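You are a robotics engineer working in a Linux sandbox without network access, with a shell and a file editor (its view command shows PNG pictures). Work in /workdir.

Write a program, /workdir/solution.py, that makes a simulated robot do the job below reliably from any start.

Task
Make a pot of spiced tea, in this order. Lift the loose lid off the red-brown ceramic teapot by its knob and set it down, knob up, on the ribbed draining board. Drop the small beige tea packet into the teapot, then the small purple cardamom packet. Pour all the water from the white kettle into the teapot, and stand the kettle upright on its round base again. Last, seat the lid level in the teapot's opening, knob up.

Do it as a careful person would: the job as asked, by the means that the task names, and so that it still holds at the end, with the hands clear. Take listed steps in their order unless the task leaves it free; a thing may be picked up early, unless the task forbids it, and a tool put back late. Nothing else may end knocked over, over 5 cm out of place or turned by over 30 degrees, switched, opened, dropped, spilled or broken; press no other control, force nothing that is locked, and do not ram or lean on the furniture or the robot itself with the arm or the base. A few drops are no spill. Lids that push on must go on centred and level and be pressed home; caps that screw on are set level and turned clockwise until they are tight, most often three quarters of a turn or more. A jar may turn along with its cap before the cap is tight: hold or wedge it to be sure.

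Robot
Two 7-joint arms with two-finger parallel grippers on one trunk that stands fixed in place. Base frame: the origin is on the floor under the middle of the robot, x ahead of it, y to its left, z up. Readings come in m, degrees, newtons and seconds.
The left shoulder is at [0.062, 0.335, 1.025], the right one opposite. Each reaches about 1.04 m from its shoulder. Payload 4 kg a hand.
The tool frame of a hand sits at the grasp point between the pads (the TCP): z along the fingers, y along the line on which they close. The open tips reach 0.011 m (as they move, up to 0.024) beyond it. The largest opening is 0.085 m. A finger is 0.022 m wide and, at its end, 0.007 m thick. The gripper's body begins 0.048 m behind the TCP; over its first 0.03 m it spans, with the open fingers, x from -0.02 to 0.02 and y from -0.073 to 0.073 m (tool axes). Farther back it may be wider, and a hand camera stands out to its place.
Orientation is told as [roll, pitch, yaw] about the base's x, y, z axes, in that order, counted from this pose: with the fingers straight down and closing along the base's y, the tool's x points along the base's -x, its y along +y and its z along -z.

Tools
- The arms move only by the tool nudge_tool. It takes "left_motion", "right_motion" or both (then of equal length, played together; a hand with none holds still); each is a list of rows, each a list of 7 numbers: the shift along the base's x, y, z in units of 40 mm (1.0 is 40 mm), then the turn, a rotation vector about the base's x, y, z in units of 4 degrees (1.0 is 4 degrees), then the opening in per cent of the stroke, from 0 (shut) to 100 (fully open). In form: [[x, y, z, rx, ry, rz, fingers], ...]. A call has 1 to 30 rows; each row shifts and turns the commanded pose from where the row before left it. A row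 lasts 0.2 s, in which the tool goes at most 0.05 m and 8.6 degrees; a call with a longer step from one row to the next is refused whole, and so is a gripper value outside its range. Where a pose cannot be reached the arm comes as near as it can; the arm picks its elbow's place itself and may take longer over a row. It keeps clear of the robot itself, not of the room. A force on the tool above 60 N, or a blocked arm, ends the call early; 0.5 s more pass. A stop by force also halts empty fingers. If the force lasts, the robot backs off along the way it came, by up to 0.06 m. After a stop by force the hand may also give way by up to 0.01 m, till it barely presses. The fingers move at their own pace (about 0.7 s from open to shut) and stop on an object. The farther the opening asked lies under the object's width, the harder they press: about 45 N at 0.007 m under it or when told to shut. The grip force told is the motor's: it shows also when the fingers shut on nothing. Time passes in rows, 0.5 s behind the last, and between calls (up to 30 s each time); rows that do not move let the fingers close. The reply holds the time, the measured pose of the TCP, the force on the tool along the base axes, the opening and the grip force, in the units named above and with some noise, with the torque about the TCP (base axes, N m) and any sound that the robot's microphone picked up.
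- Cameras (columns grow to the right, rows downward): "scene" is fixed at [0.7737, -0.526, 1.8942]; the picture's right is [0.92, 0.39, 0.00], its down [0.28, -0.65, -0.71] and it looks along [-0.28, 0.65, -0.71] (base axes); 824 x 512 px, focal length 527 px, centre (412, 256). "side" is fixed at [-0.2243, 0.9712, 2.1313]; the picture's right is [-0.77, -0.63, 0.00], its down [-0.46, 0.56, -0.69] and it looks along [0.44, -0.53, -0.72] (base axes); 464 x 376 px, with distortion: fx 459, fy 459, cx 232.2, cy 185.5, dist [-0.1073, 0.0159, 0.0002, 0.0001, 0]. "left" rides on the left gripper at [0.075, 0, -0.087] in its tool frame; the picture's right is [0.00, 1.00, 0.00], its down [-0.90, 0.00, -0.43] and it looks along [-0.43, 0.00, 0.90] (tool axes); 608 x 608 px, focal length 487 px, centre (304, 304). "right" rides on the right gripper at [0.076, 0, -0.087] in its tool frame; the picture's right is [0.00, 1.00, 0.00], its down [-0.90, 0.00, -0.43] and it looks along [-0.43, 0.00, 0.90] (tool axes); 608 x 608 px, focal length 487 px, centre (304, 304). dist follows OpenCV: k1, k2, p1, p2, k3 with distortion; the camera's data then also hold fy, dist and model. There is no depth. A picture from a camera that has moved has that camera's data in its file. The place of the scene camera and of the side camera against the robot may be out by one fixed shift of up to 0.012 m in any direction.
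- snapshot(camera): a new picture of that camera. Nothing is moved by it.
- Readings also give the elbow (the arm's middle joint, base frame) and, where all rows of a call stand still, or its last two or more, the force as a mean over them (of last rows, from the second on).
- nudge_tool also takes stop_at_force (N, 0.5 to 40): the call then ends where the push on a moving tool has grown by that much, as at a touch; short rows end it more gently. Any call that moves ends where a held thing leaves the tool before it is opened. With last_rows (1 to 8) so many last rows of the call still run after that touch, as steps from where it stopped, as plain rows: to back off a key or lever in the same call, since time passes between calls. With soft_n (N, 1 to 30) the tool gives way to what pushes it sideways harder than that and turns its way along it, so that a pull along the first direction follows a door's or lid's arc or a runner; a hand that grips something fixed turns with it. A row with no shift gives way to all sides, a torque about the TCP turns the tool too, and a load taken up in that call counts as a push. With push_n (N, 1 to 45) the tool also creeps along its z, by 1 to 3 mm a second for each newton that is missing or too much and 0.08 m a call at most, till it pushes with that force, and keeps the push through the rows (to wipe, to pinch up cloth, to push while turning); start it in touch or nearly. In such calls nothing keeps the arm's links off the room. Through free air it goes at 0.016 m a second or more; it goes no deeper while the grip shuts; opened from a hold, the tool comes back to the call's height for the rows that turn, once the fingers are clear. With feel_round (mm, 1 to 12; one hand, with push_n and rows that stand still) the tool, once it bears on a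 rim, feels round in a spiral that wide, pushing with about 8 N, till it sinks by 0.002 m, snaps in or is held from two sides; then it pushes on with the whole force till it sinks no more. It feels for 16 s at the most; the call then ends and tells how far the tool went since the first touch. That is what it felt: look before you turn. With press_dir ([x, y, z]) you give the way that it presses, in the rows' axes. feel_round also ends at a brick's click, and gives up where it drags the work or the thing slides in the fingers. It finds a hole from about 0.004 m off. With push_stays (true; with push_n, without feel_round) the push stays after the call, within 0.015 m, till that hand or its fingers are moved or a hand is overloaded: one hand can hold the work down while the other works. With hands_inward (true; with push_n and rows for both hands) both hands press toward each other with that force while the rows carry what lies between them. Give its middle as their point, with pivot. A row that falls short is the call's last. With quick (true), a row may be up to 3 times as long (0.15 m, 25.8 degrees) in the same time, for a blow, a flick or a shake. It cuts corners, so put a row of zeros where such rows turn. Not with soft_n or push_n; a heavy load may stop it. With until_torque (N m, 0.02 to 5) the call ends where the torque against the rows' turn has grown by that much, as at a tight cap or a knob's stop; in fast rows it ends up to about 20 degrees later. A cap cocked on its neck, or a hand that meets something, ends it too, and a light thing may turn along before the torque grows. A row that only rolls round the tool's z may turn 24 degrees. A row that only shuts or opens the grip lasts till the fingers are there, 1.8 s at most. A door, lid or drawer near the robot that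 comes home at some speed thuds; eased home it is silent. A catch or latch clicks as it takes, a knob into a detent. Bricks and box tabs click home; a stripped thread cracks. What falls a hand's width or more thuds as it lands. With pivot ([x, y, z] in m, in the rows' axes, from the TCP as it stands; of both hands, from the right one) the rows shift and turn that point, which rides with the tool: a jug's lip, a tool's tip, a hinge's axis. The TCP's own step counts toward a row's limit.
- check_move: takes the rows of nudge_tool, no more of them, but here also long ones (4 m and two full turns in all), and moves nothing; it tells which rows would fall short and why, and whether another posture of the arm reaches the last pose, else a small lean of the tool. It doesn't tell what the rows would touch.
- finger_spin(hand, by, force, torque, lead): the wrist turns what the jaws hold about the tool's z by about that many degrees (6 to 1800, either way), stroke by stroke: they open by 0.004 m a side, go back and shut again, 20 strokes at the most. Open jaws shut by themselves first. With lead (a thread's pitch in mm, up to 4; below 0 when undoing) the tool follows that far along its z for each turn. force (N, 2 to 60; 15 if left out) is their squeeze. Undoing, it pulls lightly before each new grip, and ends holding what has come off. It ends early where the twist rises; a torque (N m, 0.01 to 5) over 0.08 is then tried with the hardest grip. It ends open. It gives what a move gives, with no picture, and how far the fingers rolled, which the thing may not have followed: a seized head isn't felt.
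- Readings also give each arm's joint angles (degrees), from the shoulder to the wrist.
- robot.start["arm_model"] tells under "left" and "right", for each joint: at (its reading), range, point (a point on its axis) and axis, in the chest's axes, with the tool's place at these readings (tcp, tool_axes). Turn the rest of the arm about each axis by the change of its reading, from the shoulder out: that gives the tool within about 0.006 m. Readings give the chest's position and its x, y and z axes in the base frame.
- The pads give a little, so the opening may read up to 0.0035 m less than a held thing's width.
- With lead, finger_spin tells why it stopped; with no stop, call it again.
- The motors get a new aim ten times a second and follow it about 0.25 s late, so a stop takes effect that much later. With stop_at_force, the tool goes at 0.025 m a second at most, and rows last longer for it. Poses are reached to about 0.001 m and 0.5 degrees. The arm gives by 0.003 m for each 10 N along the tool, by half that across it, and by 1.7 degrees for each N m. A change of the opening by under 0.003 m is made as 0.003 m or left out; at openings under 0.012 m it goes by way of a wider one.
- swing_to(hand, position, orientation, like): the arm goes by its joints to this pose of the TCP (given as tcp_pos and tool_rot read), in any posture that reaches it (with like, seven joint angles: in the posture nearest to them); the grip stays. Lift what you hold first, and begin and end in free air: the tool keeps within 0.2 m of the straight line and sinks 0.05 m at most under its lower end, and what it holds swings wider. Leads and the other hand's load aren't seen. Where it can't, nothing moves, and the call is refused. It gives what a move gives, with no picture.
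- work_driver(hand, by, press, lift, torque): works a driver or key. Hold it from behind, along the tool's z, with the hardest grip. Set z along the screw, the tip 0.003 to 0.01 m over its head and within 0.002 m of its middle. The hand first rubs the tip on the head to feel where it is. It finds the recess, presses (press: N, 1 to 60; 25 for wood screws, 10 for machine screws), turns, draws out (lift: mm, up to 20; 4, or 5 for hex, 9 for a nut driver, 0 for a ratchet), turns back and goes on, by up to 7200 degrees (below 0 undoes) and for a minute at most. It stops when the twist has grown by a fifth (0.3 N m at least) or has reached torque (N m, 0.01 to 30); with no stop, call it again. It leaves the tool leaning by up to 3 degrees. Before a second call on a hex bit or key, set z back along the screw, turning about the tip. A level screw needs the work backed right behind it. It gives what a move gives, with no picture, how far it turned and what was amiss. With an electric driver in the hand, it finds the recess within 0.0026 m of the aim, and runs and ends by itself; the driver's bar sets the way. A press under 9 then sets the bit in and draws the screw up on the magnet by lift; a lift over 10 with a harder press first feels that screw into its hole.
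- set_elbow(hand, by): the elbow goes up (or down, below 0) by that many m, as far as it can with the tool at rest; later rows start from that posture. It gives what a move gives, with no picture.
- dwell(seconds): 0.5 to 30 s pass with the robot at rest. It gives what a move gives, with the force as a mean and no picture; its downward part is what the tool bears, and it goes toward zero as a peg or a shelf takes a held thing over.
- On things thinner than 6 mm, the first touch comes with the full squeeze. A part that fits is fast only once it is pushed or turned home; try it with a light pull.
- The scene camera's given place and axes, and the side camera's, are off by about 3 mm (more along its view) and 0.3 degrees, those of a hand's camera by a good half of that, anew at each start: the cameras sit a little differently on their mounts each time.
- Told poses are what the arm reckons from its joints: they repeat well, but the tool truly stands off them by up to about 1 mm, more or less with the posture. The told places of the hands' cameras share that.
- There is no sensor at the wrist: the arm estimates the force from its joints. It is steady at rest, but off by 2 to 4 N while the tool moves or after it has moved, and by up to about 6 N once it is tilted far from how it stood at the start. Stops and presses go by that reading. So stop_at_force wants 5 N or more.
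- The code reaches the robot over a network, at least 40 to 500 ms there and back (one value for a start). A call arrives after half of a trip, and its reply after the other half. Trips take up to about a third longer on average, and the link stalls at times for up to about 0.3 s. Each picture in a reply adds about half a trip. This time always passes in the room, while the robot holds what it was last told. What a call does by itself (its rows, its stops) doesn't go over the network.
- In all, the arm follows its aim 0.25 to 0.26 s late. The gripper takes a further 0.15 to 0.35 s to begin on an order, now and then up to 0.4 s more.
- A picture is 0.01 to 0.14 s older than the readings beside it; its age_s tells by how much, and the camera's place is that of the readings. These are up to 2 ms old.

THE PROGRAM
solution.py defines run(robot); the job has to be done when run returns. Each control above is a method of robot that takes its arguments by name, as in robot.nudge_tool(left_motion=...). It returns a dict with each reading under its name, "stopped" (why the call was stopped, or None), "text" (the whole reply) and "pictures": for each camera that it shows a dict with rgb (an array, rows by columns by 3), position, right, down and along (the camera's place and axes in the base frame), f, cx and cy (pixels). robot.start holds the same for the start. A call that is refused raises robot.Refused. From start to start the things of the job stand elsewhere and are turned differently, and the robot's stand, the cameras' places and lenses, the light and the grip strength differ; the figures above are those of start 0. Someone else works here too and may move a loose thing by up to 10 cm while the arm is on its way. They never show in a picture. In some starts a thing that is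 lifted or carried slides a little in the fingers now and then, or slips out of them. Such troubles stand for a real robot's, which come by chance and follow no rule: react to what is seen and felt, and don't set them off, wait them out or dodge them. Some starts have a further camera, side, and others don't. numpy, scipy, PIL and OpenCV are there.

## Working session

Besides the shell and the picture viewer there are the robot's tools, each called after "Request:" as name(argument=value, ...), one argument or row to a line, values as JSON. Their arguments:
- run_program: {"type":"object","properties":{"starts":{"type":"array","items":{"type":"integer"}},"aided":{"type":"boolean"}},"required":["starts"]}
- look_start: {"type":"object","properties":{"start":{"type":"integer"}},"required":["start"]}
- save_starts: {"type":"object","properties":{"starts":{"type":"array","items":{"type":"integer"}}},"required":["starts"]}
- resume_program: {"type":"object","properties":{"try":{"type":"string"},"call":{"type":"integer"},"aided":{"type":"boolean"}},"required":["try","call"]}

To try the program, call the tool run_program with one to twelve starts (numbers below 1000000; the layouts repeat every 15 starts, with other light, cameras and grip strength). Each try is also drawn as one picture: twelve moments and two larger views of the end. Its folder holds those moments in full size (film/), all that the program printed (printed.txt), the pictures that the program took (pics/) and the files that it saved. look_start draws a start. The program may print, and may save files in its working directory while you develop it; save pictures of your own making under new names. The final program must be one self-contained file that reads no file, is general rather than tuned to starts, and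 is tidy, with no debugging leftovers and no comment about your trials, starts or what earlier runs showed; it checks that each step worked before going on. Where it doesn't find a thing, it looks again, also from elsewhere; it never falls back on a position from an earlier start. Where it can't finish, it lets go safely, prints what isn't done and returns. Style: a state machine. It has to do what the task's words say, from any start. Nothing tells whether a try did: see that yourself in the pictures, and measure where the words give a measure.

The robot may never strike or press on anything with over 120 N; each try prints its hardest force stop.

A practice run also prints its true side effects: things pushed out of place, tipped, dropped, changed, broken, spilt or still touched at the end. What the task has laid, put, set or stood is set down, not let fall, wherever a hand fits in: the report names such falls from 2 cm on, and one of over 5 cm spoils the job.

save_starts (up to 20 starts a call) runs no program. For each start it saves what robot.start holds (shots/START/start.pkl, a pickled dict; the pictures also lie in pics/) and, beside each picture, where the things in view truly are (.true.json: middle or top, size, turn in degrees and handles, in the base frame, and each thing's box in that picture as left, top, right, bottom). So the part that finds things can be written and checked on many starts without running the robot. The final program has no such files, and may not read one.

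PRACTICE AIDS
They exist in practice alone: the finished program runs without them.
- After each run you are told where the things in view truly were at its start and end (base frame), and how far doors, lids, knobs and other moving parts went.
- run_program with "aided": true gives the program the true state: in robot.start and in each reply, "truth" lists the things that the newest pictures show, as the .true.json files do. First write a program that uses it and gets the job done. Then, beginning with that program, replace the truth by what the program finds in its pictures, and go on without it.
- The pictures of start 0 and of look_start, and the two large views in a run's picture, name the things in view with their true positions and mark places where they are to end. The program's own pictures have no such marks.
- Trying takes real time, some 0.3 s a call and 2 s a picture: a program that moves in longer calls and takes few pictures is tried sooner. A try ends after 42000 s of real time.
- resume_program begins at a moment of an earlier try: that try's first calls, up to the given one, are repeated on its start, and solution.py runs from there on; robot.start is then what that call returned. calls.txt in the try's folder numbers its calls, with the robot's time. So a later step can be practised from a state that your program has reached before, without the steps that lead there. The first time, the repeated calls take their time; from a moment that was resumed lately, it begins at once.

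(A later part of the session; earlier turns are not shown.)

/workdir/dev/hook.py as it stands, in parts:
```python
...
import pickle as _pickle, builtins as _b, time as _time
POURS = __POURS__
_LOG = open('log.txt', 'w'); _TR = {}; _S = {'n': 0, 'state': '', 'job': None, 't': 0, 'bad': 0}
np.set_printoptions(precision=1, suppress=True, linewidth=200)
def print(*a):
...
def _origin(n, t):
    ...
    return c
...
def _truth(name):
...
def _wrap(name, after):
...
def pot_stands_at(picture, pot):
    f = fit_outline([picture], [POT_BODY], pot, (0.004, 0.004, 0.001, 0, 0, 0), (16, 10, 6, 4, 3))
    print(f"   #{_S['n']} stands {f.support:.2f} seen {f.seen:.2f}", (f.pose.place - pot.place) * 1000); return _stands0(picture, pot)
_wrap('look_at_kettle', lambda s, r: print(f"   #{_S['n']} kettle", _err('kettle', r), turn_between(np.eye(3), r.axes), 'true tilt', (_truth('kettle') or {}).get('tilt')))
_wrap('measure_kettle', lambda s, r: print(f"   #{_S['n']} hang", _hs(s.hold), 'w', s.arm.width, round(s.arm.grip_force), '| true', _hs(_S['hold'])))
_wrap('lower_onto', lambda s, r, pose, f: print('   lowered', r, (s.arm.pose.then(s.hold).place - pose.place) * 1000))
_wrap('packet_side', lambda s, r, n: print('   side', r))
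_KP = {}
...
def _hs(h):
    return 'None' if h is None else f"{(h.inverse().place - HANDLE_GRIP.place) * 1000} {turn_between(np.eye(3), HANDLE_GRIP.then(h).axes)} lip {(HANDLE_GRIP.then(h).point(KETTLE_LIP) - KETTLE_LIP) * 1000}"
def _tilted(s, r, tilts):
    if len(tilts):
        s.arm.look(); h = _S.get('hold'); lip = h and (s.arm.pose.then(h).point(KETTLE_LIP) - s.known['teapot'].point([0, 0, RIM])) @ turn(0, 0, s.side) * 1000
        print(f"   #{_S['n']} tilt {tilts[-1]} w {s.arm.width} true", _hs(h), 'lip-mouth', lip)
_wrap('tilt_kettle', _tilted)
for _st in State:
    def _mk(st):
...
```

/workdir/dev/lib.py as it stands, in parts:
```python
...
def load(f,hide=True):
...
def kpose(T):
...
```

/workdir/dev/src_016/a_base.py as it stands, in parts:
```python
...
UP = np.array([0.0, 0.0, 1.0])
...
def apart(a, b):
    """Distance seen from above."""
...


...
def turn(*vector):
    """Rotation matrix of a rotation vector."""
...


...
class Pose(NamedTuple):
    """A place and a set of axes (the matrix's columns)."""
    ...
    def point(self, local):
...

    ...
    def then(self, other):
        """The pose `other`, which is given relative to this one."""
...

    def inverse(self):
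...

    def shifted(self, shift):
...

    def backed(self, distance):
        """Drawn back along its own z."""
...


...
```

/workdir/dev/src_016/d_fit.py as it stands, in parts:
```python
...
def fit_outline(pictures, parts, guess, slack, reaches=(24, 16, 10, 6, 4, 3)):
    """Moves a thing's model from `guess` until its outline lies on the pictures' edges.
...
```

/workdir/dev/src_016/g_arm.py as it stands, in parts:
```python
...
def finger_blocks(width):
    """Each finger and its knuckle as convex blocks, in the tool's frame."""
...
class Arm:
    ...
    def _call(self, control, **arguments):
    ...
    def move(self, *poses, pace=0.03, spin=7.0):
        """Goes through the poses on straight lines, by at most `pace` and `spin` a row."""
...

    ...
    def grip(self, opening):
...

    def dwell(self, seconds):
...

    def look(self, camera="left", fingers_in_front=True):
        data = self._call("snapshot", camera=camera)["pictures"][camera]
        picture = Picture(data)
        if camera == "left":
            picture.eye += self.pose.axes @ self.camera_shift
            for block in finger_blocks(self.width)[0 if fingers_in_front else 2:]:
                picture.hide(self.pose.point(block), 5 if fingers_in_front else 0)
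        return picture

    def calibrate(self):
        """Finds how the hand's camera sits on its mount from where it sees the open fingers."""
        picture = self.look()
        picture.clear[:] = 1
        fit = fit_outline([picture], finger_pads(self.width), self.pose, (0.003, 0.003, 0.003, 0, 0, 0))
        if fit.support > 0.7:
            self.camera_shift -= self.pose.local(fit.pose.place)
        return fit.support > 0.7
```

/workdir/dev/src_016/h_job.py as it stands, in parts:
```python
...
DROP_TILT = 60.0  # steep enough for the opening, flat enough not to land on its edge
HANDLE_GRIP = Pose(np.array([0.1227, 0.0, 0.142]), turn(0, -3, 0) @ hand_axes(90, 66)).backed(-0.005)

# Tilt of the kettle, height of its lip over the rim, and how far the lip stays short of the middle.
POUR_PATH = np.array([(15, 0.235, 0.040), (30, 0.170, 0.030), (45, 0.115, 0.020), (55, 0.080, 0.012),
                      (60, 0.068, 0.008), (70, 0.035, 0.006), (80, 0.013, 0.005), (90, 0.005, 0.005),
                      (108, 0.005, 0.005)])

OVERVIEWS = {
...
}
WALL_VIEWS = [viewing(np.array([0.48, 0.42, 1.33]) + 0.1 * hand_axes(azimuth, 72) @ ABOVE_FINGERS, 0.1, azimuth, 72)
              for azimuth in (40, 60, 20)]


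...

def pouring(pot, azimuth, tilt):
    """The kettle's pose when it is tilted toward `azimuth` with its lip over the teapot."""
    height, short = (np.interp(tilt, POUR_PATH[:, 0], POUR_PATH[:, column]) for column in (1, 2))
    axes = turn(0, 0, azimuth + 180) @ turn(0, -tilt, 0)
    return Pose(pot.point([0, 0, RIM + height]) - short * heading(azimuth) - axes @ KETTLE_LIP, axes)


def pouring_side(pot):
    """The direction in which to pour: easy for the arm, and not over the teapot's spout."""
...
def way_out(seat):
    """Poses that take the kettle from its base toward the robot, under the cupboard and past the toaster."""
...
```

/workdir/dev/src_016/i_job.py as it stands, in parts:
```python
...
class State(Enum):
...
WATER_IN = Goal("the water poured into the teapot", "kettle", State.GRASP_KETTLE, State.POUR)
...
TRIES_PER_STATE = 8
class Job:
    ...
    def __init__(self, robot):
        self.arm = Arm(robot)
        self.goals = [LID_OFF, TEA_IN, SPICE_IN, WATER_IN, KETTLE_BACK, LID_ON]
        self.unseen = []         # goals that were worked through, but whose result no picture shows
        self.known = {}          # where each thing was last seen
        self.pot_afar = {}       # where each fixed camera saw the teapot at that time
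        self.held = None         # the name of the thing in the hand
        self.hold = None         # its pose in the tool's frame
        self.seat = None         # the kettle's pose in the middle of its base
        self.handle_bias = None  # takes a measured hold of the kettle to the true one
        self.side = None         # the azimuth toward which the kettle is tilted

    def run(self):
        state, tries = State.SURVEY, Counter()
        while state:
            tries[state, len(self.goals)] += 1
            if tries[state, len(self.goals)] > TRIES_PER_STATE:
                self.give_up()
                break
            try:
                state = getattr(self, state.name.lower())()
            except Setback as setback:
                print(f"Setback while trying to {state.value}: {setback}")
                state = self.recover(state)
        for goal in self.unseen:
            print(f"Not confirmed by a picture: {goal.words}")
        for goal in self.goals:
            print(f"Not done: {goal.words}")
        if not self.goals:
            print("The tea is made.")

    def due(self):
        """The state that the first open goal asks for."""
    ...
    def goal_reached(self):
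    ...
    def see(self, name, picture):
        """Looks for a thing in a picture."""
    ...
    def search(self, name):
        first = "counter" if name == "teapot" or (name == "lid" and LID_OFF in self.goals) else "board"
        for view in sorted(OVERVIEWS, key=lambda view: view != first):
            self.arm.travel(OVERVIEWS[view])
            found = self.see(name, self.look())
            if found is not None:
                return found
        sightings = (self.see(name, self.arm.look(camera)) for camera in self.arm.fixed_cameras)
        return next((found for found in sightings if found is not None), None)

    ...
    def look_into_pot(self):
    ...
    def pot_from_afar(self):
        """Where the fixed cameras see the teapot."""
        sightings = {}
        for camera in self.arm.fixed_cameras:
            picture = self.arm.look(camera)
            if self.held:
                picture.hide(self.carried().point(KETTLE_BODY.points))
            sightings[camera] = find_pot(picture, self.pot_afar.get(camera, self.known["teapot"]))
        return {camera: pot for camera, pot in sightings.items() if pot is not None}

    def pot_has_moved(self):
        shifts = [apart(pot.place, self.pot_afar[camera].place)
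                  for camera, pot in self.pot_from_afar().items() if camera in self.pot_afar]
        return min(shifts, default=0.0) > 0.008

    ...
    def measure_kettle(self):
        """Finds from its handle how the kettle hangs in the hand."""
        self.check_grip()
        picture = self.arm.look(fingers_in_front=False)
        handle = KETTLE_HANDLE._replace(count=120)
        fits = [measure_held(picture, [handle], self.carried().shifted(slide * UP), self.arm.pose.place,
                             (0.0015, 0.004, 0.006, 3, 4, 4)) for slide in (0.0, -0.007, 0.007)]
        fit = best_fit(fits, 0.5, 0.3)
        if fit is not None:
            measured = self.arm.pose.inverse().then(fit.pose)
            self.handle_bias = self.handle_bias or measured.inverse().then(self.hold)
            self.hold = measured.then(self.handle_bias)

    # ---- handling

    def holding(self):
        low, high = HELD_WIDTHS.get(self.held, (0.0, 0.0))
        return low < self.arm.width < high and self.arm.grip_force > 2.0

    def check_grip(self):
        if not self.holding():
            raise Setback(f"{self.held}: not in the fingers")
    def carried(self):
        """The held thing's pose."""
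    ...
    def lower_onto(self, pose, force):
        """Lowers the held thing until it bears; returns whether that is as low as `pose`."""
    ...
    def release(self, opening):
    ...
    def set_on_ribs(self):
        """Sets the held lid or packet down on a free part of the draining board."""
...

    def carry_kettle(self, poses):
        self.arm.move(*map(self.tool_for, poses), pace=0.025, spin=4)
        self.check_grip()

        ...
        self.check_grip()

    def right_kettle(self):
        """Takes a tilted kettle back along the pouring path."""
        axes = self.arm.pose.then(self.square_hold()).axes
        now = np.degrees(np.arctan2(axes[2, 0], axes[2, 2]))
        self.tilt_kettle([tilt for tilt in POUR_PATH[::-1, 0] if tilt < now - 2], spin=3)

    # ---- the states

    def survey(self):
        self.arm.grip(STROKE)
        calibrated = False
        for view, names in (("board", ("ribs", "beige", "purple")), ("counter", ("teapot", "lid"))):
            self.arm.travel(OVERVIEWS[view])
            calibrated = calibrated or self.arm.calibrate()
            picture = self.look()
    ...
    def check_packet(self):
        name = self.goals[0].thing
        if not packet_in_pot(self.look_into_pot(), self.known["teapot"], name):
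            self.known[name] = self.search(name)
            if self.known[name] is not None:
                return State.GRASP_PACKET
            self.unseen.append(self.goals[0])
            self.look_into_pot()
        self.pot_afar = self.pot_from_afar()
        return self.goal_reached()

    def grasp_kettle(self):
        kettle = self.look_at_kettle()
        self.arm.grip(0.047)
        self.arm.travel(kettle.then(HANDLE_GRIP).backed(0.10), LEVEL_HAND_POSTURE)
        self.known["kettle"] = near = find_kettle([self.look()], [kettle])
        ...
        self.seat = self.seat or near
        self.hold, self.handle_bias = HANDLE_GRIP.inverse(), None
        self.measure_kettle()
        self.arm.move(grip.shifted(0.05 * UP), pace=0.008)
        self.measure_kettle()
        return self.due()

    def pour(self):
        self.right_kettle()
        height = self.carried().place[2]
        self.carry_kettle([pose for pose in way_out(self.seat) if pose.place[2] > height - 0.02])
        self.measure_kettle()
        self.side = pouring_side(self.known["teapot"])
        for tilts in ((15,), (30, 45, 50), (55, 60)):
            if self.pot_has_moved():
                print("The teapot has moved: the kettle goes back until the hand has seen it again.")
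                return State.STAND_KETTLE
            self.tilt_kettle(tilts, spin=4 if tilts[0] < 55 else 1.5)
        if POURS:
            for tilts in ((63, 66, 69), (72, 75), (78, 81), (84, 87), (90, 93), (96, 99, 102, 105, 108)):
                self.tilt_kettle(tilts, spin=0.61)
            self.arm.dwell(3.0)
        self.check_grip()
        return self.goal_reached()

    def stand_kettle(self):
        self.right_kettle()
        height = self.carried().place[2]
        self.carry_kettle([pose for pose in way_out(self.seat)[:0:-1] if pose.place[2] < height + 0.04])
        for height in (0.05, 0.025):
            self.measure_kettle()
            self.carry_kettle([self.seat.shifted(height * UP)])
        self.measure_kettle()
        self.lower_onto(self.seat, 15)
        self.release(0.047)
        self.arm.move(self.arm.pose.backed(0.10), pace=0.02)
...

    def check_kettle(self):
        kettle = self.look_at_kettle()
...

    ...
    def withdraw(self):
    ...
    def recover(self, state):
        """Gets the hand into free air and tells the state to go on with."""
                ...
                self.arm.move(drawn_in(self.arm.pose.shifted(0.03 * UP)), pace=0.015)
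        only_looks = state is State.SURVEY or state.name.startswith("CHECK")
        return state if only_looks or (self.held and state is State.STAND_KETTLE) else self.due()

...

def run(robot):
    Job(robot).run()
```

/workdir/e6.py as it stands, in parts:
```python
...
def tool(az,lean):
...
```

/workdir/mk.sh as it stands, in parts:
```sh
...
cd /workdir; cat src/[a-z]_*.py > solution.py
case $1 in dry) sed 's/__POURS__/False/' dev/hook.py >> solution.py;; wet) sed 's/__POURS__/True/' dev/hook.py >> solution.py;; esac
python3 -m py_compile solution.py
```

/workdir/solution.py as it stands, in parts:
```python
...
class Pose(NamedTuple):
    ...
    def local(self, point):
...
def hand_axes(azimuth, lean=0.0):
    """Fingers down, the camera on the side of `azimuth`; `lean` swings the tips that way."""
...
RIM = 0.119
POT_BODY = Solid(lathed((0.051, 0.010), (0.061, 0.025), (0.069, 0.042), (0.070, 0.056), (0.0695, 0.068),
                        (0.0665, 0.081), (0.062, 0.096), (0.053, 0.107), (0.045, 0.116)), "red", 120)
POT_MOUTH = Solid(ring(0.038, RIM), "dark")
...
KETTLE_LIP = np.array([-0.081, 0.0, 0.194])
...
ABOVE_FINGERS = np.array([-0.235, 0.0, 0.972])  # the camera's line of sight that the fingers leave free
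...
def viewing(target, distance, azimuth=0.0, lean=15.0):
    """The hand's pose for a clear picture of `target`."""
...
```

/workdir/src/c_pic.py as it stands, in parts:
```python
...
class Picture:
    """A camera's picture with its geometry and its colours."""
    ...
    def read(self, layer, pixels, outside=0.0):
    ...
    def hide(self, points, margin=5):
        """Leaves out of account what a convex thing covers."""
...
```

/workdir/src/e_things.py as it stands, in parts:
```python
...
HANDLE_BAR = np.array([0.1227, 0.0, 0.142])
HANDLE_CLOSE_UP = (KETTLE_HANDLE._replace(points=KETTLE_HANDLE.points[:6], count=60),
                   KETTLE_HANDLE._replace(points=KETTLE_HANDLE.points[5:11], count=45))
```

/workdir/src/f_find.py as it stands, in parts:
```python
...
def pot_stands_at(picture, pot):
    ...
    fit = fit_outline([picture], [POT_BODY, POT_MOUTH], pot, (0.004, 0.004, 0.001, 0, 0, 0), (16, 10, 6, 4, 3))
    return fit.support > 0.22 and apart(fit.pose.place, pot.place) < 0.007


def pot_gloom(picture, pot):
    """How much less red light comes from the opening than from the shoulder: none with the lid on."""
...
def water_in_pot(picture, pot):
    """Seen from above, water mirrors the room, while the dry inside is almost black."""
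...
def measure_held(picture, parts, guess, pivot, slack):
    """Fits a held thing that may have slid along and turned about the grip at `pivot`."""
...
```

```bash
cd /workdir && python3 - <<'E'
def sub(f,a,b):
    s=open(f).read(); assert s.count(a)==1,(f,a,s.count(a)); open(f,'w').write(s.replace(a,b))
sub('src/f_find.py','fit.support > 0.22 and apart(fit.pose.place, pot.place) < 0.007','fit.support > 0.45 and apart(fit.pose.place, pot.place) < 0.008')
sub('src/h_job.py','HANDLE_GRIP = Pose(np.array([0.1227, 0.0, 0.142]), ','HANDLE_GRIP = Pose(HANDLE_BAR, ')
sub('src/h_job.py','''POUR_PATH = np.array([(15, 0.235, 0.040), (30, 0.170, 0.030), (45, 0.115, 0.020), (55, 0.080, 0.012),
                      (60, 0.068, 0.008), (70, 0.035, 0.006), (80, 0.013, 0.005), (90, 0.005, 0.005),
                      (108, 0.005, 0.005)])
''','''POUR_PATH = np.array([(15, 0.235, 0.040), (30, 0.170, 0.030), (45, 0.115, 0.020), (55, 0.080, 0.016),
                      (60, 0.068, 0.015), (70, 0.035, 0.014), (80, 0.013, 0.013), (90, 0.005, 0.012),
                      (108, 0.005, 0.008)])
DRY_TILTS = ((15,), (30, 45, 50), (55, 60))
POURING_TILTS = ((60, 63, 66, 69), (69, 72, 75, 78), (81, 84), (87, 90), (93, 96), (99, 102, 105, 108))
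''')
sub('src/h_job.py','''def pouring(pot, azimuth, tilt):''','''def likely_holds(width):
    """Ways in which the kettle may hang in the hand: slid, twisted, and sagging so that it parts the jaws."""
    sag = np.clip(1600 * (width - 0.0226), 0.0, 12.0)
    twists = ((0, -sag, 0), (-5, -sag, 4), (-5, -sag, -4), (0, 0, 0), (-6, 0, 2), (-7, 0, -3))
    holds = [HANDLE_GRIP.inverse().then(Pose(HANDLE_BAR - turn(*twist) @ HANDLE_BAR, turn(*twist))) for twist in twists]
    return [hold.shifted([-0.002, 0.001, slide]) for hold in holds for slide in (-0.012, -0.006, 0.0, 0.006, 0.012)]


def pouring(pot, azimuth, tilt):''')
sub('src/g_arm.py','''    def look(self, camera="left", fingers_in_front=True):
        data = self._call("snapshot", camera=camera)["pictures"][camera]
        picture = Picture(data)
        if camera == "left":
            picture.eye += self.pose.axes @ self.camera_shift
            for block in finger_blocks(self.width)[0 if fingers_in_front else 2:]:
                picture.hide(self.pose.point(block), 5 if fingers_in_front else 0)
        return picture
''','''    def picture(self, camera="left"):
        picture = Picture(self._call("snapshot", camera=camera)["pictures"][camera])
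        if camera == "left":
            picture.eye += self.pose.axes @ self.camera_shift
        return picture

    def look(self):
        """A picture from the hand with the fingers left out."""
        picture = self.picture()
        for block in finger_blocks(self.width):
            picture.hide(self.pose.point(block))
        return picture
''')
sub('src/g_arm.py','''        picture = self.look()
        picture.clear[:] = 1
        fit = fit_outline([picture], finger_pads''','''        fit = fit_outline([self.picture()], finger_pads''')
f='src/i_job.py'
sub(f,'self.see(name, self.arm.look(camera))','self.see(name, self.arm.picture(camera))')
sub(f,'picture = self.arm.look(camera)','picture = self.arm.picture(camera)')
sub(f,'default=0.0) > 0.008','default=0.0) > 0.012')
sub(f,'''        self.handle_bias = None  # takes a measured hold of the kettle to the true one
''','')
s=open(f).read()
a=s.index('        picture = self.arm.look(fingers_in_front=False)');b=s.index('    # ---- handling')
s=s[:a]+'''        picture, tool = self.arm.picture(), self.arm.pose
        fits = [measure_held(picture, HANDLE_CLOSE_UP, tool.then(hold), tool.place, (0.001, 0.004, 0.003, 3, 2, 3))
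                for hold in [self.hold, *likely_holds(self.arm.width)]]
        fit = max(fits, key=lambda fit: fit.support)
        if fit.support > 0.6:
            self.hold = tool.inverse().then(fit.pose)

'''+s[b:]
a=s.index('    def carry_kettle');b=s.index('    # ---- the states')
s=s[:a]+'''    def carry_kettle(self, poses, spin=4.0):
        self.arm.move(*map(self.tool_for, poses), pace=0.025, spin=spin)
        self.measure_kettle()

    def tilt_kettle(self, tilts, spin):
        self.carry_kettle([pouring(self.known["teapot"], self.side, tilt) for tilt in tilts], spin)

    def right_kettle(self):
        """Takes a tilted kettle back along the pouring path."""
        now = np.degrees(np.arccos(self.carried().axes[2, 2]))
        if now > 25:
            self.tilt_kettle([tilt for tilt in POUR_PATH[::-1, 0] if tilt < now - 2], spin=3)

'''+s[b:]
a=s.index('        self.hold, self.handle_bias = HANDLE_GRIP');b=s.index('    def check_kettle')
s=s[:a]+'''        self.arm.move(grip.shifted(0.05 * UP), pace=0.008)
        self.measure_kettle()
        return self.due()

    def pour(self):
        self.right_kettle()
        height = self.carried().place[2]
        self.carry_kettle([pose for pose in way_out(self.seat) if pose.place[2] > height - 0.02])
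        self.side = pouring_side(self.known["teapot"])
        for tilts in DRY_TILTS:
            self.tilt_kettle(tilts, spin=4 if tilts[0] < 55 else 1.5)
            if self.pot_has_moved():
                print("The teapot has moved: the kettle goes back until the hand has seen it again.")
                return State.STAND_KETTLE
        for tilts in POURING_TILTS:
            self.tilt_kettle(tilts, spin=0.61)
        self.arm.dwell(2.0)
        self.check_grip()
        return self.goal_reached()

    def stand_kettle(self):
        self.right_kettle()
        height = self.carried().place[2]
        self.carry_kettle([pose for pose in way_out(self.seat)[:0:-1] if pose.place[2] < height + 0.04])
        for height in (0.05, 0.025):
            self.carry_kettle([self.seat.shifted(height * UP)])
        self.lower_onto(self.seat, 15)
        self.release(0.047)
        self.arm.move(self.arm.pose.backed(0.10), pace=0.02)
        return State.CHECK_KETTLE

'''+s[b:]
open(f,'w').write(s)
sub(f,'''        self.look_into_pot()
        self.pot_afar = self.pot_from_afar()
        return self.due() if WATER_IN in self.goals else self.goal_reached()
''','''        wet = water_in_pot(self.look_into_pot(), self.known["teapot"])
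        if WATER_IN in self.goals:
            self.pot_afar = self.pot_from_afar()
            return self.due()
        if not wet:
            self.unseen.append(WATER_IN)
        return self.goal_reached()
''')
sub(f,'''        if not self.goals:
            print("The tea''','''        if not self.goals and not self.unseen:
            print("The tea''')
E
grep -n "take(\"kettle\"" -B8 -A6 src/i_job.py
```

```text
374-        kettle = self.look_at_kettle()
375-        self.arm.grip(0.047)
376-        self.arm.travel(kettle.then(HANDLE_GRIP).backed(0.10), LEVEL_HAND_POSTURE)
377-        self.known["kettle"] = near = find_kettle([self.look()], [kettle])
378-        if near is None or apart(near.place, kettle.place) > 0.012:
379-            raise Setback("kettle: not where it was")
380-        grip = near.then(HANDLE_GRIP)
381-        self.arm.move(grip.backed(0.04), pace=0.02)
382:        self.take("kettle", grip, 0.0)
383-        self.seat = self.seat or near
384-        self.arm.move(grip.shifted(0.05 * UP), pace=0.008)
385-        self.measure_kettle()
386-        return self.due()
387-
388-    def pour(self):
```

```bash
cd /workdir && python3 - <<'E'
def sub(f,a,b):
    s=open(f).read(); assert s.count(a)==1,(f,a,s.count(a)); open(f,'w').write(s.replace(a,b))
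sub('src/h_job.py','''DRY_TILTS = ((15,), (30, 45, 50), (55, 60))
POURING_TILTS = ((60, 63, 66, 69), (69, 72, 75, 78), (81, 84), (87, 90), (93, 96), (99, 102, 105, 108))
''','''
# The tilts between two looks at the hold, and the turn for each row.
POUR_STAGES = (((30, 45, 50), 4.0), ((55, 60), 1.5), ((60, 63, 66, 69), 0.61), ((72, 75, 78), 0.61),
               ((81, 84), 0.61), ((87, 90), 0.61), ((93, 96), 0.61), ((99, 102, 105, 108), 0.61))
''')
sub('src/h_job.py','''WALL_VIEWS = [viewing(np.array([0.48, 0.42, 1.33]) + 0.1 * hand_axes(azimuth, 72) @ ABOVE_FINGERS, 0.1, azimuth, 72)
              for azimuth in (40, 60, 20)]
''','''WALL_VIEWS = [viewing(np.array([0.48, 0.42, 1.33]), 0.0, azimuth, 72) for azimuth in (40, 60, 20)]
''')
f='src/i_job.py'
sub(f,'''        for tilts in DRY_TILTS:
            self.tilt_kettle(tilts, spin=4 if tilts[0] < 55 else 1.5)
            if self.pot_has_moved():
                print("The teapot has moved: the kettle goes back until the hand has seen it again.")
                return State.STAND_KETTLE
        for tilts in POURING_TILTS:
            self.tilt_kettle(tilts, spin=0.61)
''','''        self.tilt_kettle([15], spin=4.0)
        self.hold = HANDLE_GRIP.inverse()  # tilted further, the kettle's weight takes the sag out of the hold
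        for tilts, spin in POUR_STAGES:
            if tilts[0] < 70 and self.pot_has_moved():
                print("The teapot has moved: the kettle goes back until the hand has seen it again.")
                return State.STAND_KETTLE
            self.tilt_kettle(tilts, spin)
''')
s=open(f).read()
a=s.index('        only_looks = ');b=s.index('def run(robot)')
s=s[:a]+'''        if state is State.SURVEY or state.name.startswith("CHECK"):
            return state
        if state is State.DROP_PACKET and not self.held:
            return State.CHECK_PACKET
        if state is State.STAND_KETTLE:
            return state if self.held else State.CHECK_KETTLE
        return self.due()

    def give_up(self):
        """Sets down what the hand holds and takes the hand away."""
        for _ in range(TRIES_PER_STATE):
            try:
                if self.held == "kettle":
                    self.stand_kettle()
                elif self.held:
                    self.set_on_ribs()
                self.withdraw()
                return
            except Setback:
                self.recover(State.WITHDRAW)


'''+s[b:]
open(f,'w').write(s)
f='dev/hook.py'
s=open(f).read()
s=s.replace("POURS = __POURS__\n","""if not __POURS__:
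    POUR_STAGES = POUR_STAGES[:2] + (((60,), 0.61),)
    def water_in_pot(picture, pot): return True
""")
a=s.index('def _tilted');b=s.index("for _st in State")
s=s[:a]+'''def _lip(s):
    h = _S.get('hold')
    if h is None or s.side is None or s.carried().axes[2, 2] > .9: return ''
    k = s.arm.pose.then(h); t = _truth('teapot')
    return f"tilt {np.degrees(np.arccos(k.axes[2, 2])):.0f} lip-mouth {(k.point(KETTLE_LIP) - _origin('teapot', t) - RIM * UP) @ turn(0, 0, s.side) * 1000}"
'''+s[b:]
s=s.replace("'| true', _hs(_S['hold'])))","'| true', _hs(_S['hold']), _lip(s)))")
s=s.replace("f = fit_outline([picture], [POT_BODY], pot,","f = fit_outline([picture], [POT_BODY, POT_MOUTH], pot,")
s=s.replace("_wrap('packet_side'","_wrap('look_into_pot', lambda s, r: print('   gloom %.2f' % pot_gloom(r, s.known['teapot'])))\n_wrap('packet_side'")
open(f,'w').write(s)
E
./mk.sh dry && python3 -m pyflakes solution.py 2>/dev/null | head; cat > t42.py <<'E'
exec(open('dev/lib.py').read())
print(WALL_VIEWS[0].place, viewing(np.array([0.48, 0.42, 1.33]) + 0.1 * hand_axes(40, 72) @ ABOVE_FINGERS, 0.1, 40, 72).place)
print({tuple(np.round(pickle.load(open(f,'rb'))['chest position'],3)) for f in glob.glob('shots/*/start.pkl')})
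np.set_printoptions(precision=1)
for r in ('015_start22','015_start33'):
  hold=HANDLE_GRIP.inverse()
  for f in sorted(glob.glob(f'runs/{r}/*_left.pkl')):
    d,p=load(f,False)
    if d['held']!='kettle': continue
    tool=Pose(d['p'],d['R']);K,res=kpose(d['truth'])
    fits=[measure_held(p,HANDLE_CLOSE_UP,tool.then(h),tool.place,(0.001,0.004,0.003,3,2,3)) for h in [hold,*likely_holds(d['w'])]]
    fit=max(fits,key=lambda f:f.support);hold=tool.inverse().then(fit.pose)
    print(f[5:30],d['w'],'res %.1f'%(res*1000),'bar',tool.local(K.point(HANDLE_BAR))*1000,'lip',(fit.pose.point(KETTLE_LIP)-K.point(KETTLE_LIP))@K.axes*1000,'base',(fit.pose.place-K.place)@K.axes*1000,'%.2f'%fit.support)
E
python3 t42.py
```

```text
[0.5 0.5 1.2] [0.5 0.5 1.2]
{(np.float64(-0.0), np.float64(0.0), np.float64(1.025))}
015_start22/028_grasp_ket 0.0223 res 0.0 bar [-0.4 -0.1 -4.5] lip [ 0.8 -1.7  3. ] base [ 0.1 -0.6  2.7] 0.87
015_start22/029_grasp_ket 0.0239 res 20.5 bar [-21.8   0.3 -22.7] lip [-0.3 -8.  14.2] base [ -0.9 -21.1  14.4] 0.86
015_start22/030_pour_left 0.0252 res 98.1 bar [-109.3 -175.2   15.4] lip [136.7  -0.6  87.6] base [88.7 -3.8 74. ] 0.81
015_start22/037_stand_ket 0.0248 res 0.5 bar [-1.7  0.5  6.3] lip [ 1.6 -5.3  4.1] base [-1.5 -5.8  2.8] 0.77
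015_start22/038_stand_ket 0.0252 res 0.5 bar [-2.3  1.1  7.1] lip [ 0.3 -2.7  0.8] base [ 1.4 -0.8  1.2] 0.82
015_start22/039_stand_ket 0.0252 res 0.5 bar [-3.1 -0.   7.9] lip [ 0.5 -3.9  1.4] base [ 1.7 -2.8  1.9] 0.83
015_start22/043_grasp_ket 0.0223 res 0.4 bar [-0.3 -0.5 -2.2] lip [ 0.8 -0.2  2.5] base [ 0.8 -0.6  2.5] 0.87
015_start22/044_grasp_ket 0.0239 res 0.7 bar [-0.   0.7 -3.1] lip [ 0.6 -0.6  2. ] base [ 0.4 -0.5  1.9] 0.80
015_start22/045_stand_ket 0.0239 res 0.4 bar [ 0.5  0.3 -3.9] lip [ 1.4 -2.3  3.4] base [-0.7 -1.6  2.6] 0.79
015_start22/046_stand_ket 0.0245 res 0.5 bar [-1.4 -0.3 -3. ] lip [1.1 0.4 3.2] base [0.4 0.7 2.9] 0.85
015_start22/047_stand_ket 0.0245 res 0.7 bar [-0.8 -0.1 -2.6] lip [1.  0.5 2.8] base [0.5 0.3 2.6] 0.84
015_start33/028_grasp_ket 0.0224 res 0.2 bar [ 0.4  0.  -5.2] lip [ 0.3 -2.1  3.3] base [-1.9 -0.5  2.4] 0.82
015_start33/029_grasp_ket 0.0249 res 0.5 bar [-1.  -0.2 -3. ] lip [ 0.4 -0.4  2.2] base [1.  1.  2.5] 0.84
015_start33/030_pour_left 0.0249 res 0.3 bar [-1.8  0.8 -4.2] lip [ 0.3 -1.1  2.5] base [-0.5  0.2  2.2] 0.83
015_start33/037_stand_ket 0.0231 res 0.3 bar [-2.2  0.9 -3.2] lip [-1.1 -1.1  1.3] base [ 0.4 -0.   1.9] 0.86
015_start33/038_stand_ket 0.0235 res 0.2 bar [-2.   0.4 -3.2] lip [ 0.4 -1.3  3.2] base [-1.  -0.5  2.6] 0.82
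015_start33/039_stand_ket 0.0235 res 0.5 bar [-2.   0.4 -3.4] lip [ 0.  -0.7  3.1] base [-0.9  0.2  2.7] 0.84
```

Request:
run_program(
  starts=[22,35,40,44,45,46],
  aided=true,
)

```text
start 22: the program ran to its end; ended at 263 s after 152 calls; force stops 0; side effects: none; picture: runs/017_start22/film.png
truly, at the start (base frame, m): teapot lid middle [0.423, 0.358, 1.039], turned 86.0 degrees; draining board top [0.6, 0.035, 0.918], turned 0.0 degrees; assam packet middle [0.541, 0.11, 0.925], turned -43.0 degrees; teapot middle [0.423, 0.354, 0.969], turned 86.0 degrees; cardamom packet middle [0.418, 0.093, 0.925], turned -98.0 degrees; kettle middle [0.79, 0.573, 1.024], turned -60.0 degrees; tap spout middle [0.736, -0.261, 1.179], turned to 0.0 degrees (shut 0.0, open 72.0); gas hob front left knob middle [0.334, 0.615, 0.93], turned to 0.0 degrees (shut 0.0, open 160.0)
truly, at the end (base frame, m): teapot lid middle [0.422, 0.36, 1.039], turned 83.0 degrees; draining board top [0.6, 0.035, 0.918], turned 0.0 degrees; teapot middle [0.423, 0.354, 0.969], turned 86.0 degrees; kettle middle [0.793, 0.575, 1.024], turned -61.0 degrees; kettle base top [0.774, 0.601, 0.927], turned 0.0 degrees; gas hob front left knob middle [0.334, 0.615, 0.93], turned to 0.0 degrees (shut 0.0, open 160.0); tap spout middle [0.736, -0.261, 1.179], turned to 0.0 degrees (shut 0.0, open 72.0); gas hob back left knob middle [0.397, 0.714, 0.93], turned to 0.0 degrees (shut 0.0, open 160.0); oven temperature dial middle [0.191, 0.526, 0.812], turned to 0.0 degrees (shut 0.0, open 260.0)
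truly, parts that move: tap spout turns from 0 (shut) to 72 (open) degrees: 0 at the start, 0 to 0 on the way, 0 at the end; gas hob front left knob turns from 0 (shut) to 160 (open) degrees: 0 at the start, 0 to 0 on the way, 0 at the end; gas hob back left knob turns from 0 (shut) to 160 (open) degrees: 0 at the start, 0 to 0 on the way, 0 at the end; toaster lever slides from 0 (shut) to 68 (open) mm: -0 at the start, -0 to -0 on the way, -0 at the end; toaster cancel button slides from 0 (shut) to 2 (open) mm: -0 at the start, -0 to -0 on the way, -0 at the end; kettle lid turns from 0 (shut) to 82 (open) degrees: -0 at the start, -0 to -0 on the way, -0 at the end; corner cupboard drawer slides from 0 (shut) to 390 (open) mm: 0 at the start, 0 to 0 on the way, 0 at the end; oven temperature dial turns from 0 (shut) to 260 (open) degrees: 0 at the start, 0 to 0 on the way, 0 at the end
89.6 !! moved purple [0.418, 0.093, 0.925] -98.0 -> [0.456, 0.057, 0.925] -98.0 tilt 0 in grasp_packet
89.6 Setback while trying to take a packet: purple: moved by 0.053 m
263.1 The tea is made.

start 35: the program ran to its end; ended at 265 s after 152 calls; force stops 0; side effects: none; picture: runs/017_start35/film.png
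truly, at the start (base frame, m): teapot lid middle [0.398, 0.443, 1.039], turned -19.0 degrees; draining board top [0.55, 0.085, 0.918], turned 0.0 degrees; assam packet middle [0.602, 0.028, 0.925], turned -67.0 degrees; teapot middle [0.395, 0.444, 0.969], turned -19.0 degrees; cardamom packet middle [0.494, 0.089, 0.925], turned -25.0 degrees; kettle middle [0.74, 0.623, 1.024], turned -60.0 degrees; tap spout middle [0.686, -0.211, 1.179], turned to 0.0 degrees (shut 0.0, open 72.0); cold tap middle [0.763, -0.285, 0.966], turned to 0.0 degrees (shut 0.0, open 80.0)
truly, at the end (base frame, m): teapot lid middle [0.398, 0.444, 1.039], turned -19.0 degrees; draining board top [0.55, 0.085, 0.918], turned 0.0 degrees; teapot middle [0.395, 0.444, 0.969], turned -19.0 degrees; kettle middle [0.738, 0.623, 1.024], turned -58.0 degrees; kettle base top [0.724, 0.651, 0.927], turned 0.0 degrees; tap spout middle [0.686, -0.211, 1.179], turned to 0.0 degrees (shut 0.0, open 72.0); gas hob front left knob middle [0.284, 0.665, 0.93], turned to 0.0 degrees (shut 0.0, open 160.0); cold tap middle [0.763, -0.285, 0.966], turned to 0.0 degrees (shut 0.0, open 80.0); gas hob back left knob middle [0.347, 0.764, 0.93], turned to 0.0 degrees (shut 0.0, open 160.0)
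truly, parts that move: tap spout turns from 0 (shut) to 72 (open) degrees: 0 at the start, 0 to 0 on the way, 0 at the end; cold tap turns from 0 (shut) to 80 (open) degrees: 0 at the start, 0 to 0 on the way, 0 at the end; gas hob front left knob turns from 0 (shut) to 160 (open) degrees: 0 at the start, 0 to 0 on the way, 0 at the end; kettle switch turns from 0 (shut) to 14 (open) degrees: 0 at the start, 0 to 0 on the way, 0 at the end; kettle lid turns from 0 (shut) to 82 (open) degrees: -0 at the start, -0 to -0 on the way, -0 at the end; toaster lever slides from 0 (shut) to 68 (open) mm: -0 at the start, -0 to -0 on the way, -0 at the end; gas hob back left knob turns from 0 (shut) to 160 (open) degrees: 0 at the start, 0 to 0 on the way, 0 at the end; corner cupboard drawer slides from 0 (shut) to 390 (open) mm: 0 at the start, 0 to 0 on the way, 0 at the end
92.1 !! moved purple [0.494, 0.089, 0.925] -25.0 -> [0.521, 0.034, 0.925] -24.0 tilt 0 in grasp_packet
92.1 Setback while trying to take a packet: purple: moved by 0.061 m
264.6 The tea is made.

start 40: the program ran to its end; ended at 362 s after 173 calls; force stops 0; side effects: none; picture: runs/017_start40/film.png
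truly, at the start (base frame, m): teapot lid middle [0.439, 0.45, 1.039], turned 74.0 degrees; draining board top [0.55, 0.085, 0.918], turned 0.0 degrees; assam packet middle [0.744, 0.214, 0.925], turned -121.0 degrees; teapot middle [0.438, 0.447, 0.969], turned 74.0 degrees; cardamom packet middle [0.511, 0.152, 0.925], turned 11.0 degrees; kettle middle [0.74, 0.623, 1.024], turned -60.0 degrees; tap spout middle [0.686, -0.211, 1.179], turned to 0.0 degrees (shut 0.0, open 72.0); cold tap middle [0.763, -0.285, 0.966], turned to 0.0 degrees (shut 0.0, open 80.0)
truly, at the end (base frame, m): teapot lid middle [0.44, 0.45, 1.039], turned 75.0 degrees; draining board top [0.55, 0.085, 0.918], turned 0.0 degrees; teapot middle [0.438, 0.447, 0.969], turned 74.0 degrees; kettle middle [0.741, 0.627, 1.024], turned -57.0 degrees; kettle base top [0.724, 0.651, 0.927], turned 0.0 degrees; tap spout middle [0.686, -0.211, 1.179], turned to 0.0 degrees (shut 0.0, open 72.0); gas hob front left knob middle [0.284, 0.665, 0.93], turned to 0.0 degrees (shut 0.0, open 160.0); cold tap middle [0.763, -0.285, 0.966], turned to 0.0 degrees (shut 0.0, open 80.0); gas hob back left knob middle [0.347, 0.764, 0.93], turned to 0.0 degrees (shut 0.0, open 160.0)
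truly, parts that move: tap spout turns from 0 (shut) to 72 (open) degrees: 0 at the start, 0 to 0 on the way, 0 at the end; cold tap turns from 0 (shut) to 80 (open) degrees: 0 at the start, 0 to 0 on the way, 0 at the end; gas hob front left knob turns from 0 (shut) to 160 (open) degrees: 0 at the start, 0 to 0 on the way, 0 at the end; kettle switch turns from 0 (shut) to 14 (open) degrees: 0 at the start, 0 to 0 on the way, 0 at the end; kettle lid turns from 0 (shut) to 82 (open) degrees: -0 at the start, -0 to -0 on the way, -0 at the end; toaster lever slides from 0 (shut) to 68 (open) mm: -0 at the start, -0 to -0 on the way, -0 at the end; gas hob back left knob turns from 0 (shut) to 160 (open) degrees: 0 at the start, 0 to 0 on the way, 0 at the end; toaster browning dial turns from 0 (shut) to 250 (open) degrees: 100 at the start, 100 to 100 on the way, 100 at the end
285.9 Setback while trying to take the lid by its knob: stopped in row 3 (left hand): the held thing left the tool; the commanded pose is now the measured one
311.4 Setback while trying to take the lid by its knob: lid: not in the fingers
362.0 The tea is made.

start 44: the program ran to its end; ended at 250 s after 142 calls; force stops 0; side effects: none; picture: runs/017_start44/film.png
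truly, at the start (base frame, m): teapot lid middle [0.388, 0.471, 1.039], turned -111.0 degrees; draining board top [0.55, 0.085, 0.918], turned 0.0 degrees; assam packet middle [0.653, 0.169, 0.925], turned 74.0 degrees; teapot middle [0.389, 0.474, 0.969], turned -111.0 degrees; cardamom packet middle [0.423, 0.042, 0.925], turned 121.0 degrees; kettle middle [0.74, 0.623, 1.024], turned -60.0 degrees; tap spout middle [0.686, -0.211, 1.179], turned to 0.0 degrees (shut 0.0, open 72.0)
truly, at the end (base frame, m): teapot lid middle [0.389, 0.471, 1.039], turned -110.0 degrees; draining board top [0.55, 0.085, 0.918], turned 0.0 degrees; teapot middle [0.389, 0.474, 0.969], turned -111.0 degrees; kettle middle [0.739, 0.622, 1.024], turned -59.0 degrees; tap spout middle [0.686, -0.211, 1.179], turned to 0.0 degrees (shut 0.0, open 72.0); gas hob front left knob middle [0.284, 0.665, 0.93], turned to 0.0 degrees (shut 0.0, open 160.0)
truly, parts that move: tap spout turns from 0 (shut) to 72 (open) degrees: 0 at the start, 0 to 0 on the way, 0 at the end; gas hob front left knob turns from 0 (shut) to 160 (open) degrees: 0 at the start, 0 to 0 on the way, 0 at the end; kettle switch turns from 0 (shut) to 14 (open) degrees: 0 at the start, 0 to 0 on the way, 0 at the end; gas hob back left knob turns from 0 (shut) to 160 (open) degrees: 0 at the start, 0 to 0 on the way, 0 at the end; kettle lid turns from 0 (shut) to 82 (open) degrees: -0 at the start, -0 to -0 on the way, -0 at the end; toaster lever slides from 0 (shut) to 68 (open) mm: -0 at the start, -0 to -0 on the way, -0 at the end; oven temperature dial turns from 0 (shut) to 260 (open) degrees: 0 at the start, 0 to 0 on the way, 0 at the end; corner cupboard drawer slides from 0 (shut) to 390 (open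) mm: 0 at the start, 0 to 0 on the way, 0 at the end
249.8 The tea is made.

start 45: the program ran to its end; ended at 256 s after 142 calls; force stops 0; side effects: none; picture: runs/017_start45/film.png
truly, at the start (base frame, m): teapot lid middle [0.396, 0.494, 1.039], turned 90.0 degrees; draining board top [0.5, 0.085, 0.918], turned 0.0 degrees; assam packet middle [0.426, 0.003, 0.925], turned 58.0 degrees; teapot middle [0.396, 0.49, 0.969], turned 90.0 degrees; cardamom packet middle [0.372, 0.168, 0.925], turned -114.0 degrees; kettle middle [0.69, 0.623, 1.024], turned -60.0 degrees; tap spout middle [0.636, -0.211, 1.179], turned to 0.0 degrees (shut 0.0, open 72.0); cold tap middle [0.713, -0.285, 0.966], turned to 0.0 degrees (shut 0.0, open 80.0); hot tap middle [0.713, -0.155, 0.966], turned to 0.0 degrees (shut 0.0, open 80.0); sink plug middle [0.68, -0.11, 0.933], turned 0.0 degrees
truly, at the end (base frame, m): teapot lid middle [0.397, 0.494, 1.039], turned 91.0 degrees; draining board top [0.5, 0.085, 0.918], turned 0.0 degrees; teapot middle [0.396, 0.49, 0.969], turned 90.0 degrees; kettle middle [0.689, 0.623, 1.024], turned -59.0 degrees; kettle base top [0.674, 0.651, 0.927], turned 0.0 degrees; tap spout middle [0.636, -0.211, 1.179], turned to 0.0 degrees (shut 0.0, open 72.0); gas hob front left knob middle [0.234, 0.665, 0.93], turned to 0.0 degrees (shut 0.0, open 160.0); cold tap middle [0.713, -0.285, 0.966], turned to 0.0 degrees (shut 0.0, open 80.0); hot tap middle [0.713, -0.155, 0.966], turned to 0.0 degrees (shut 0.0, open 80.0); sink plug middle [0.68, -0.11, 0.933], turned 0.0 degrees; gas hob back left knob middle [0.297, 0.764, 0.93], turned to 0.0 degrees (shut 0.0, open 160.0)
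truly, parts that move: tap spout turns from 0 (shut) to 72 (open) degrees: 0 at the start, 0 to 0 on the way, 0 at the end; cold tap turns from 0 (shut) to 80 (open) degrees: 0 at the start, 0 to 0 on the way, 0 at the end; hot tap turns from 0 (shut) to 80 (open) degrees: 0 at the start, 0 to 0 on the way, 0 at the end; gas hob front left knob turns from 0 (shut) to 160 (open) degrees: 0 at the start, 0 to 0 on the way, 0 at the end; kettle switch turns from 0 (shut) to 14 (open) degrees: 0 at the start, 0 to 0 on the way, 0 at the end; kettle lid turns from 0 (shut) to 82 (open) degrees: -0 at the start, -0 to -0 on the way, -0 at the end; toaster lever slides from 0 (shut) to 68 (open) mm: -0 at the start, -0 to -0 on the way, -0 at the end; gas hob back left knob turns from 0 (shut) to 160 (open) degrees: 0 at the start, 0 to 0 on the way, 0 at the end
255.4 The tea is made.

start 46: the program ran to its end; ended at 282 s after 159 calls; force stops 0; side effects: none; picture: runs/017_start46/film.png
truly, at the start (base frame, m): teapot lid middle [0.463, 0.46, 1.039], turned -37.0 degrees; draining board top [0.6, 0.135, 0.918], turned 0.0 degrees; assam packet middle [0.711, 0.218, 0.925], turned 161.0 degrees; teapot middle [0.46, 0.462, 0.969], turned -37.0 degrees; cardamom packet middle [0.612, 0.12, 0.925], turned -77.0 degrees; kettle middle [0.79, 0.673, 1.024], turned -60.0 degrees; tap spout middle [0.736, -0.161, 1.179], turned to 0.0 degrees (shut 0.0, open 72.0)
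truly, at the end (base frame, m): teapot lid middle [0.464, 0.46, 1.039], turned -38.0 degrees; draining board top [0.6, 0.135, 0.918], turned 0.0 degrees; teapot middle [0.46, 0.462, 0.969], turned -37.0 degrees; kettle middle [0.792, 0.673, 1.024], turned -61.0 degrees; kettle base top [0.774, 0.701, 0.927], turned 0.0 degrees; tap spout middle [0.736, -0.161, 1.179], turned to 0.0 degrees (shut 0.0, open 72.0); gas hob front left knob middle [0.334, 0.715, 0.93], turned to 0.0 degrees (shut 0.0, open 160.0)
truly, parts that move: tap spout turns from 0 (shut) to 72 (open) degrees: 0 at the start, 0 to 0 on the way, 0 at the end; gas hob front left knob turns from 0 (shut) to 160 (open) degrees: 0 at the start, 0 to 0 on the way, 0 at the end; kettle switch turns from 0 (shut) to 14 (open) degrees: 0 at the start, 0 to 0 on the way, 0 at the end; toaster lever slides from 0 (shut) to 68 (open) mm: -0 at the start, -0 to -0 on the way, -0 at the end; kettle lid turns from 0 (shut) to 82 (open) degrees: -0 at the start, -0 to -0 on the way, -0 at the end; toaster cancel button slides from 0 (shut) to 2 (open) mm: -0 at the start, -0 to -0 on the way, -0 at the end; corner cupboard drawer slides from 0 (shut) to 390 (open) mm: 0 at the start, 0 to 0 on the way, 0 at the end; gas hob back left knob turns from 0 (shut) to 160 (open) degrees: 0 at the start, 0 to 0 on the way, 0 at the end
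54.3 !! moved beige [0.711, 0.218, 0.925] 161.0 -> [0.651, 0.229, 0.925] 159.0 tilt 0 in grasp_packet
54.3 Setback while trying to take a packet: beige: moved by 0.060 m
63.5 !! moved beige [0.651, 0.229, 0.925] 159.0 -> [0.613, 0.235, 0.925] 160.0 tilt 0 in grasp_packet
63.5 Setback while trying to take a packet: beige: moved by 0.039 m
282.2 The tea is made.
```

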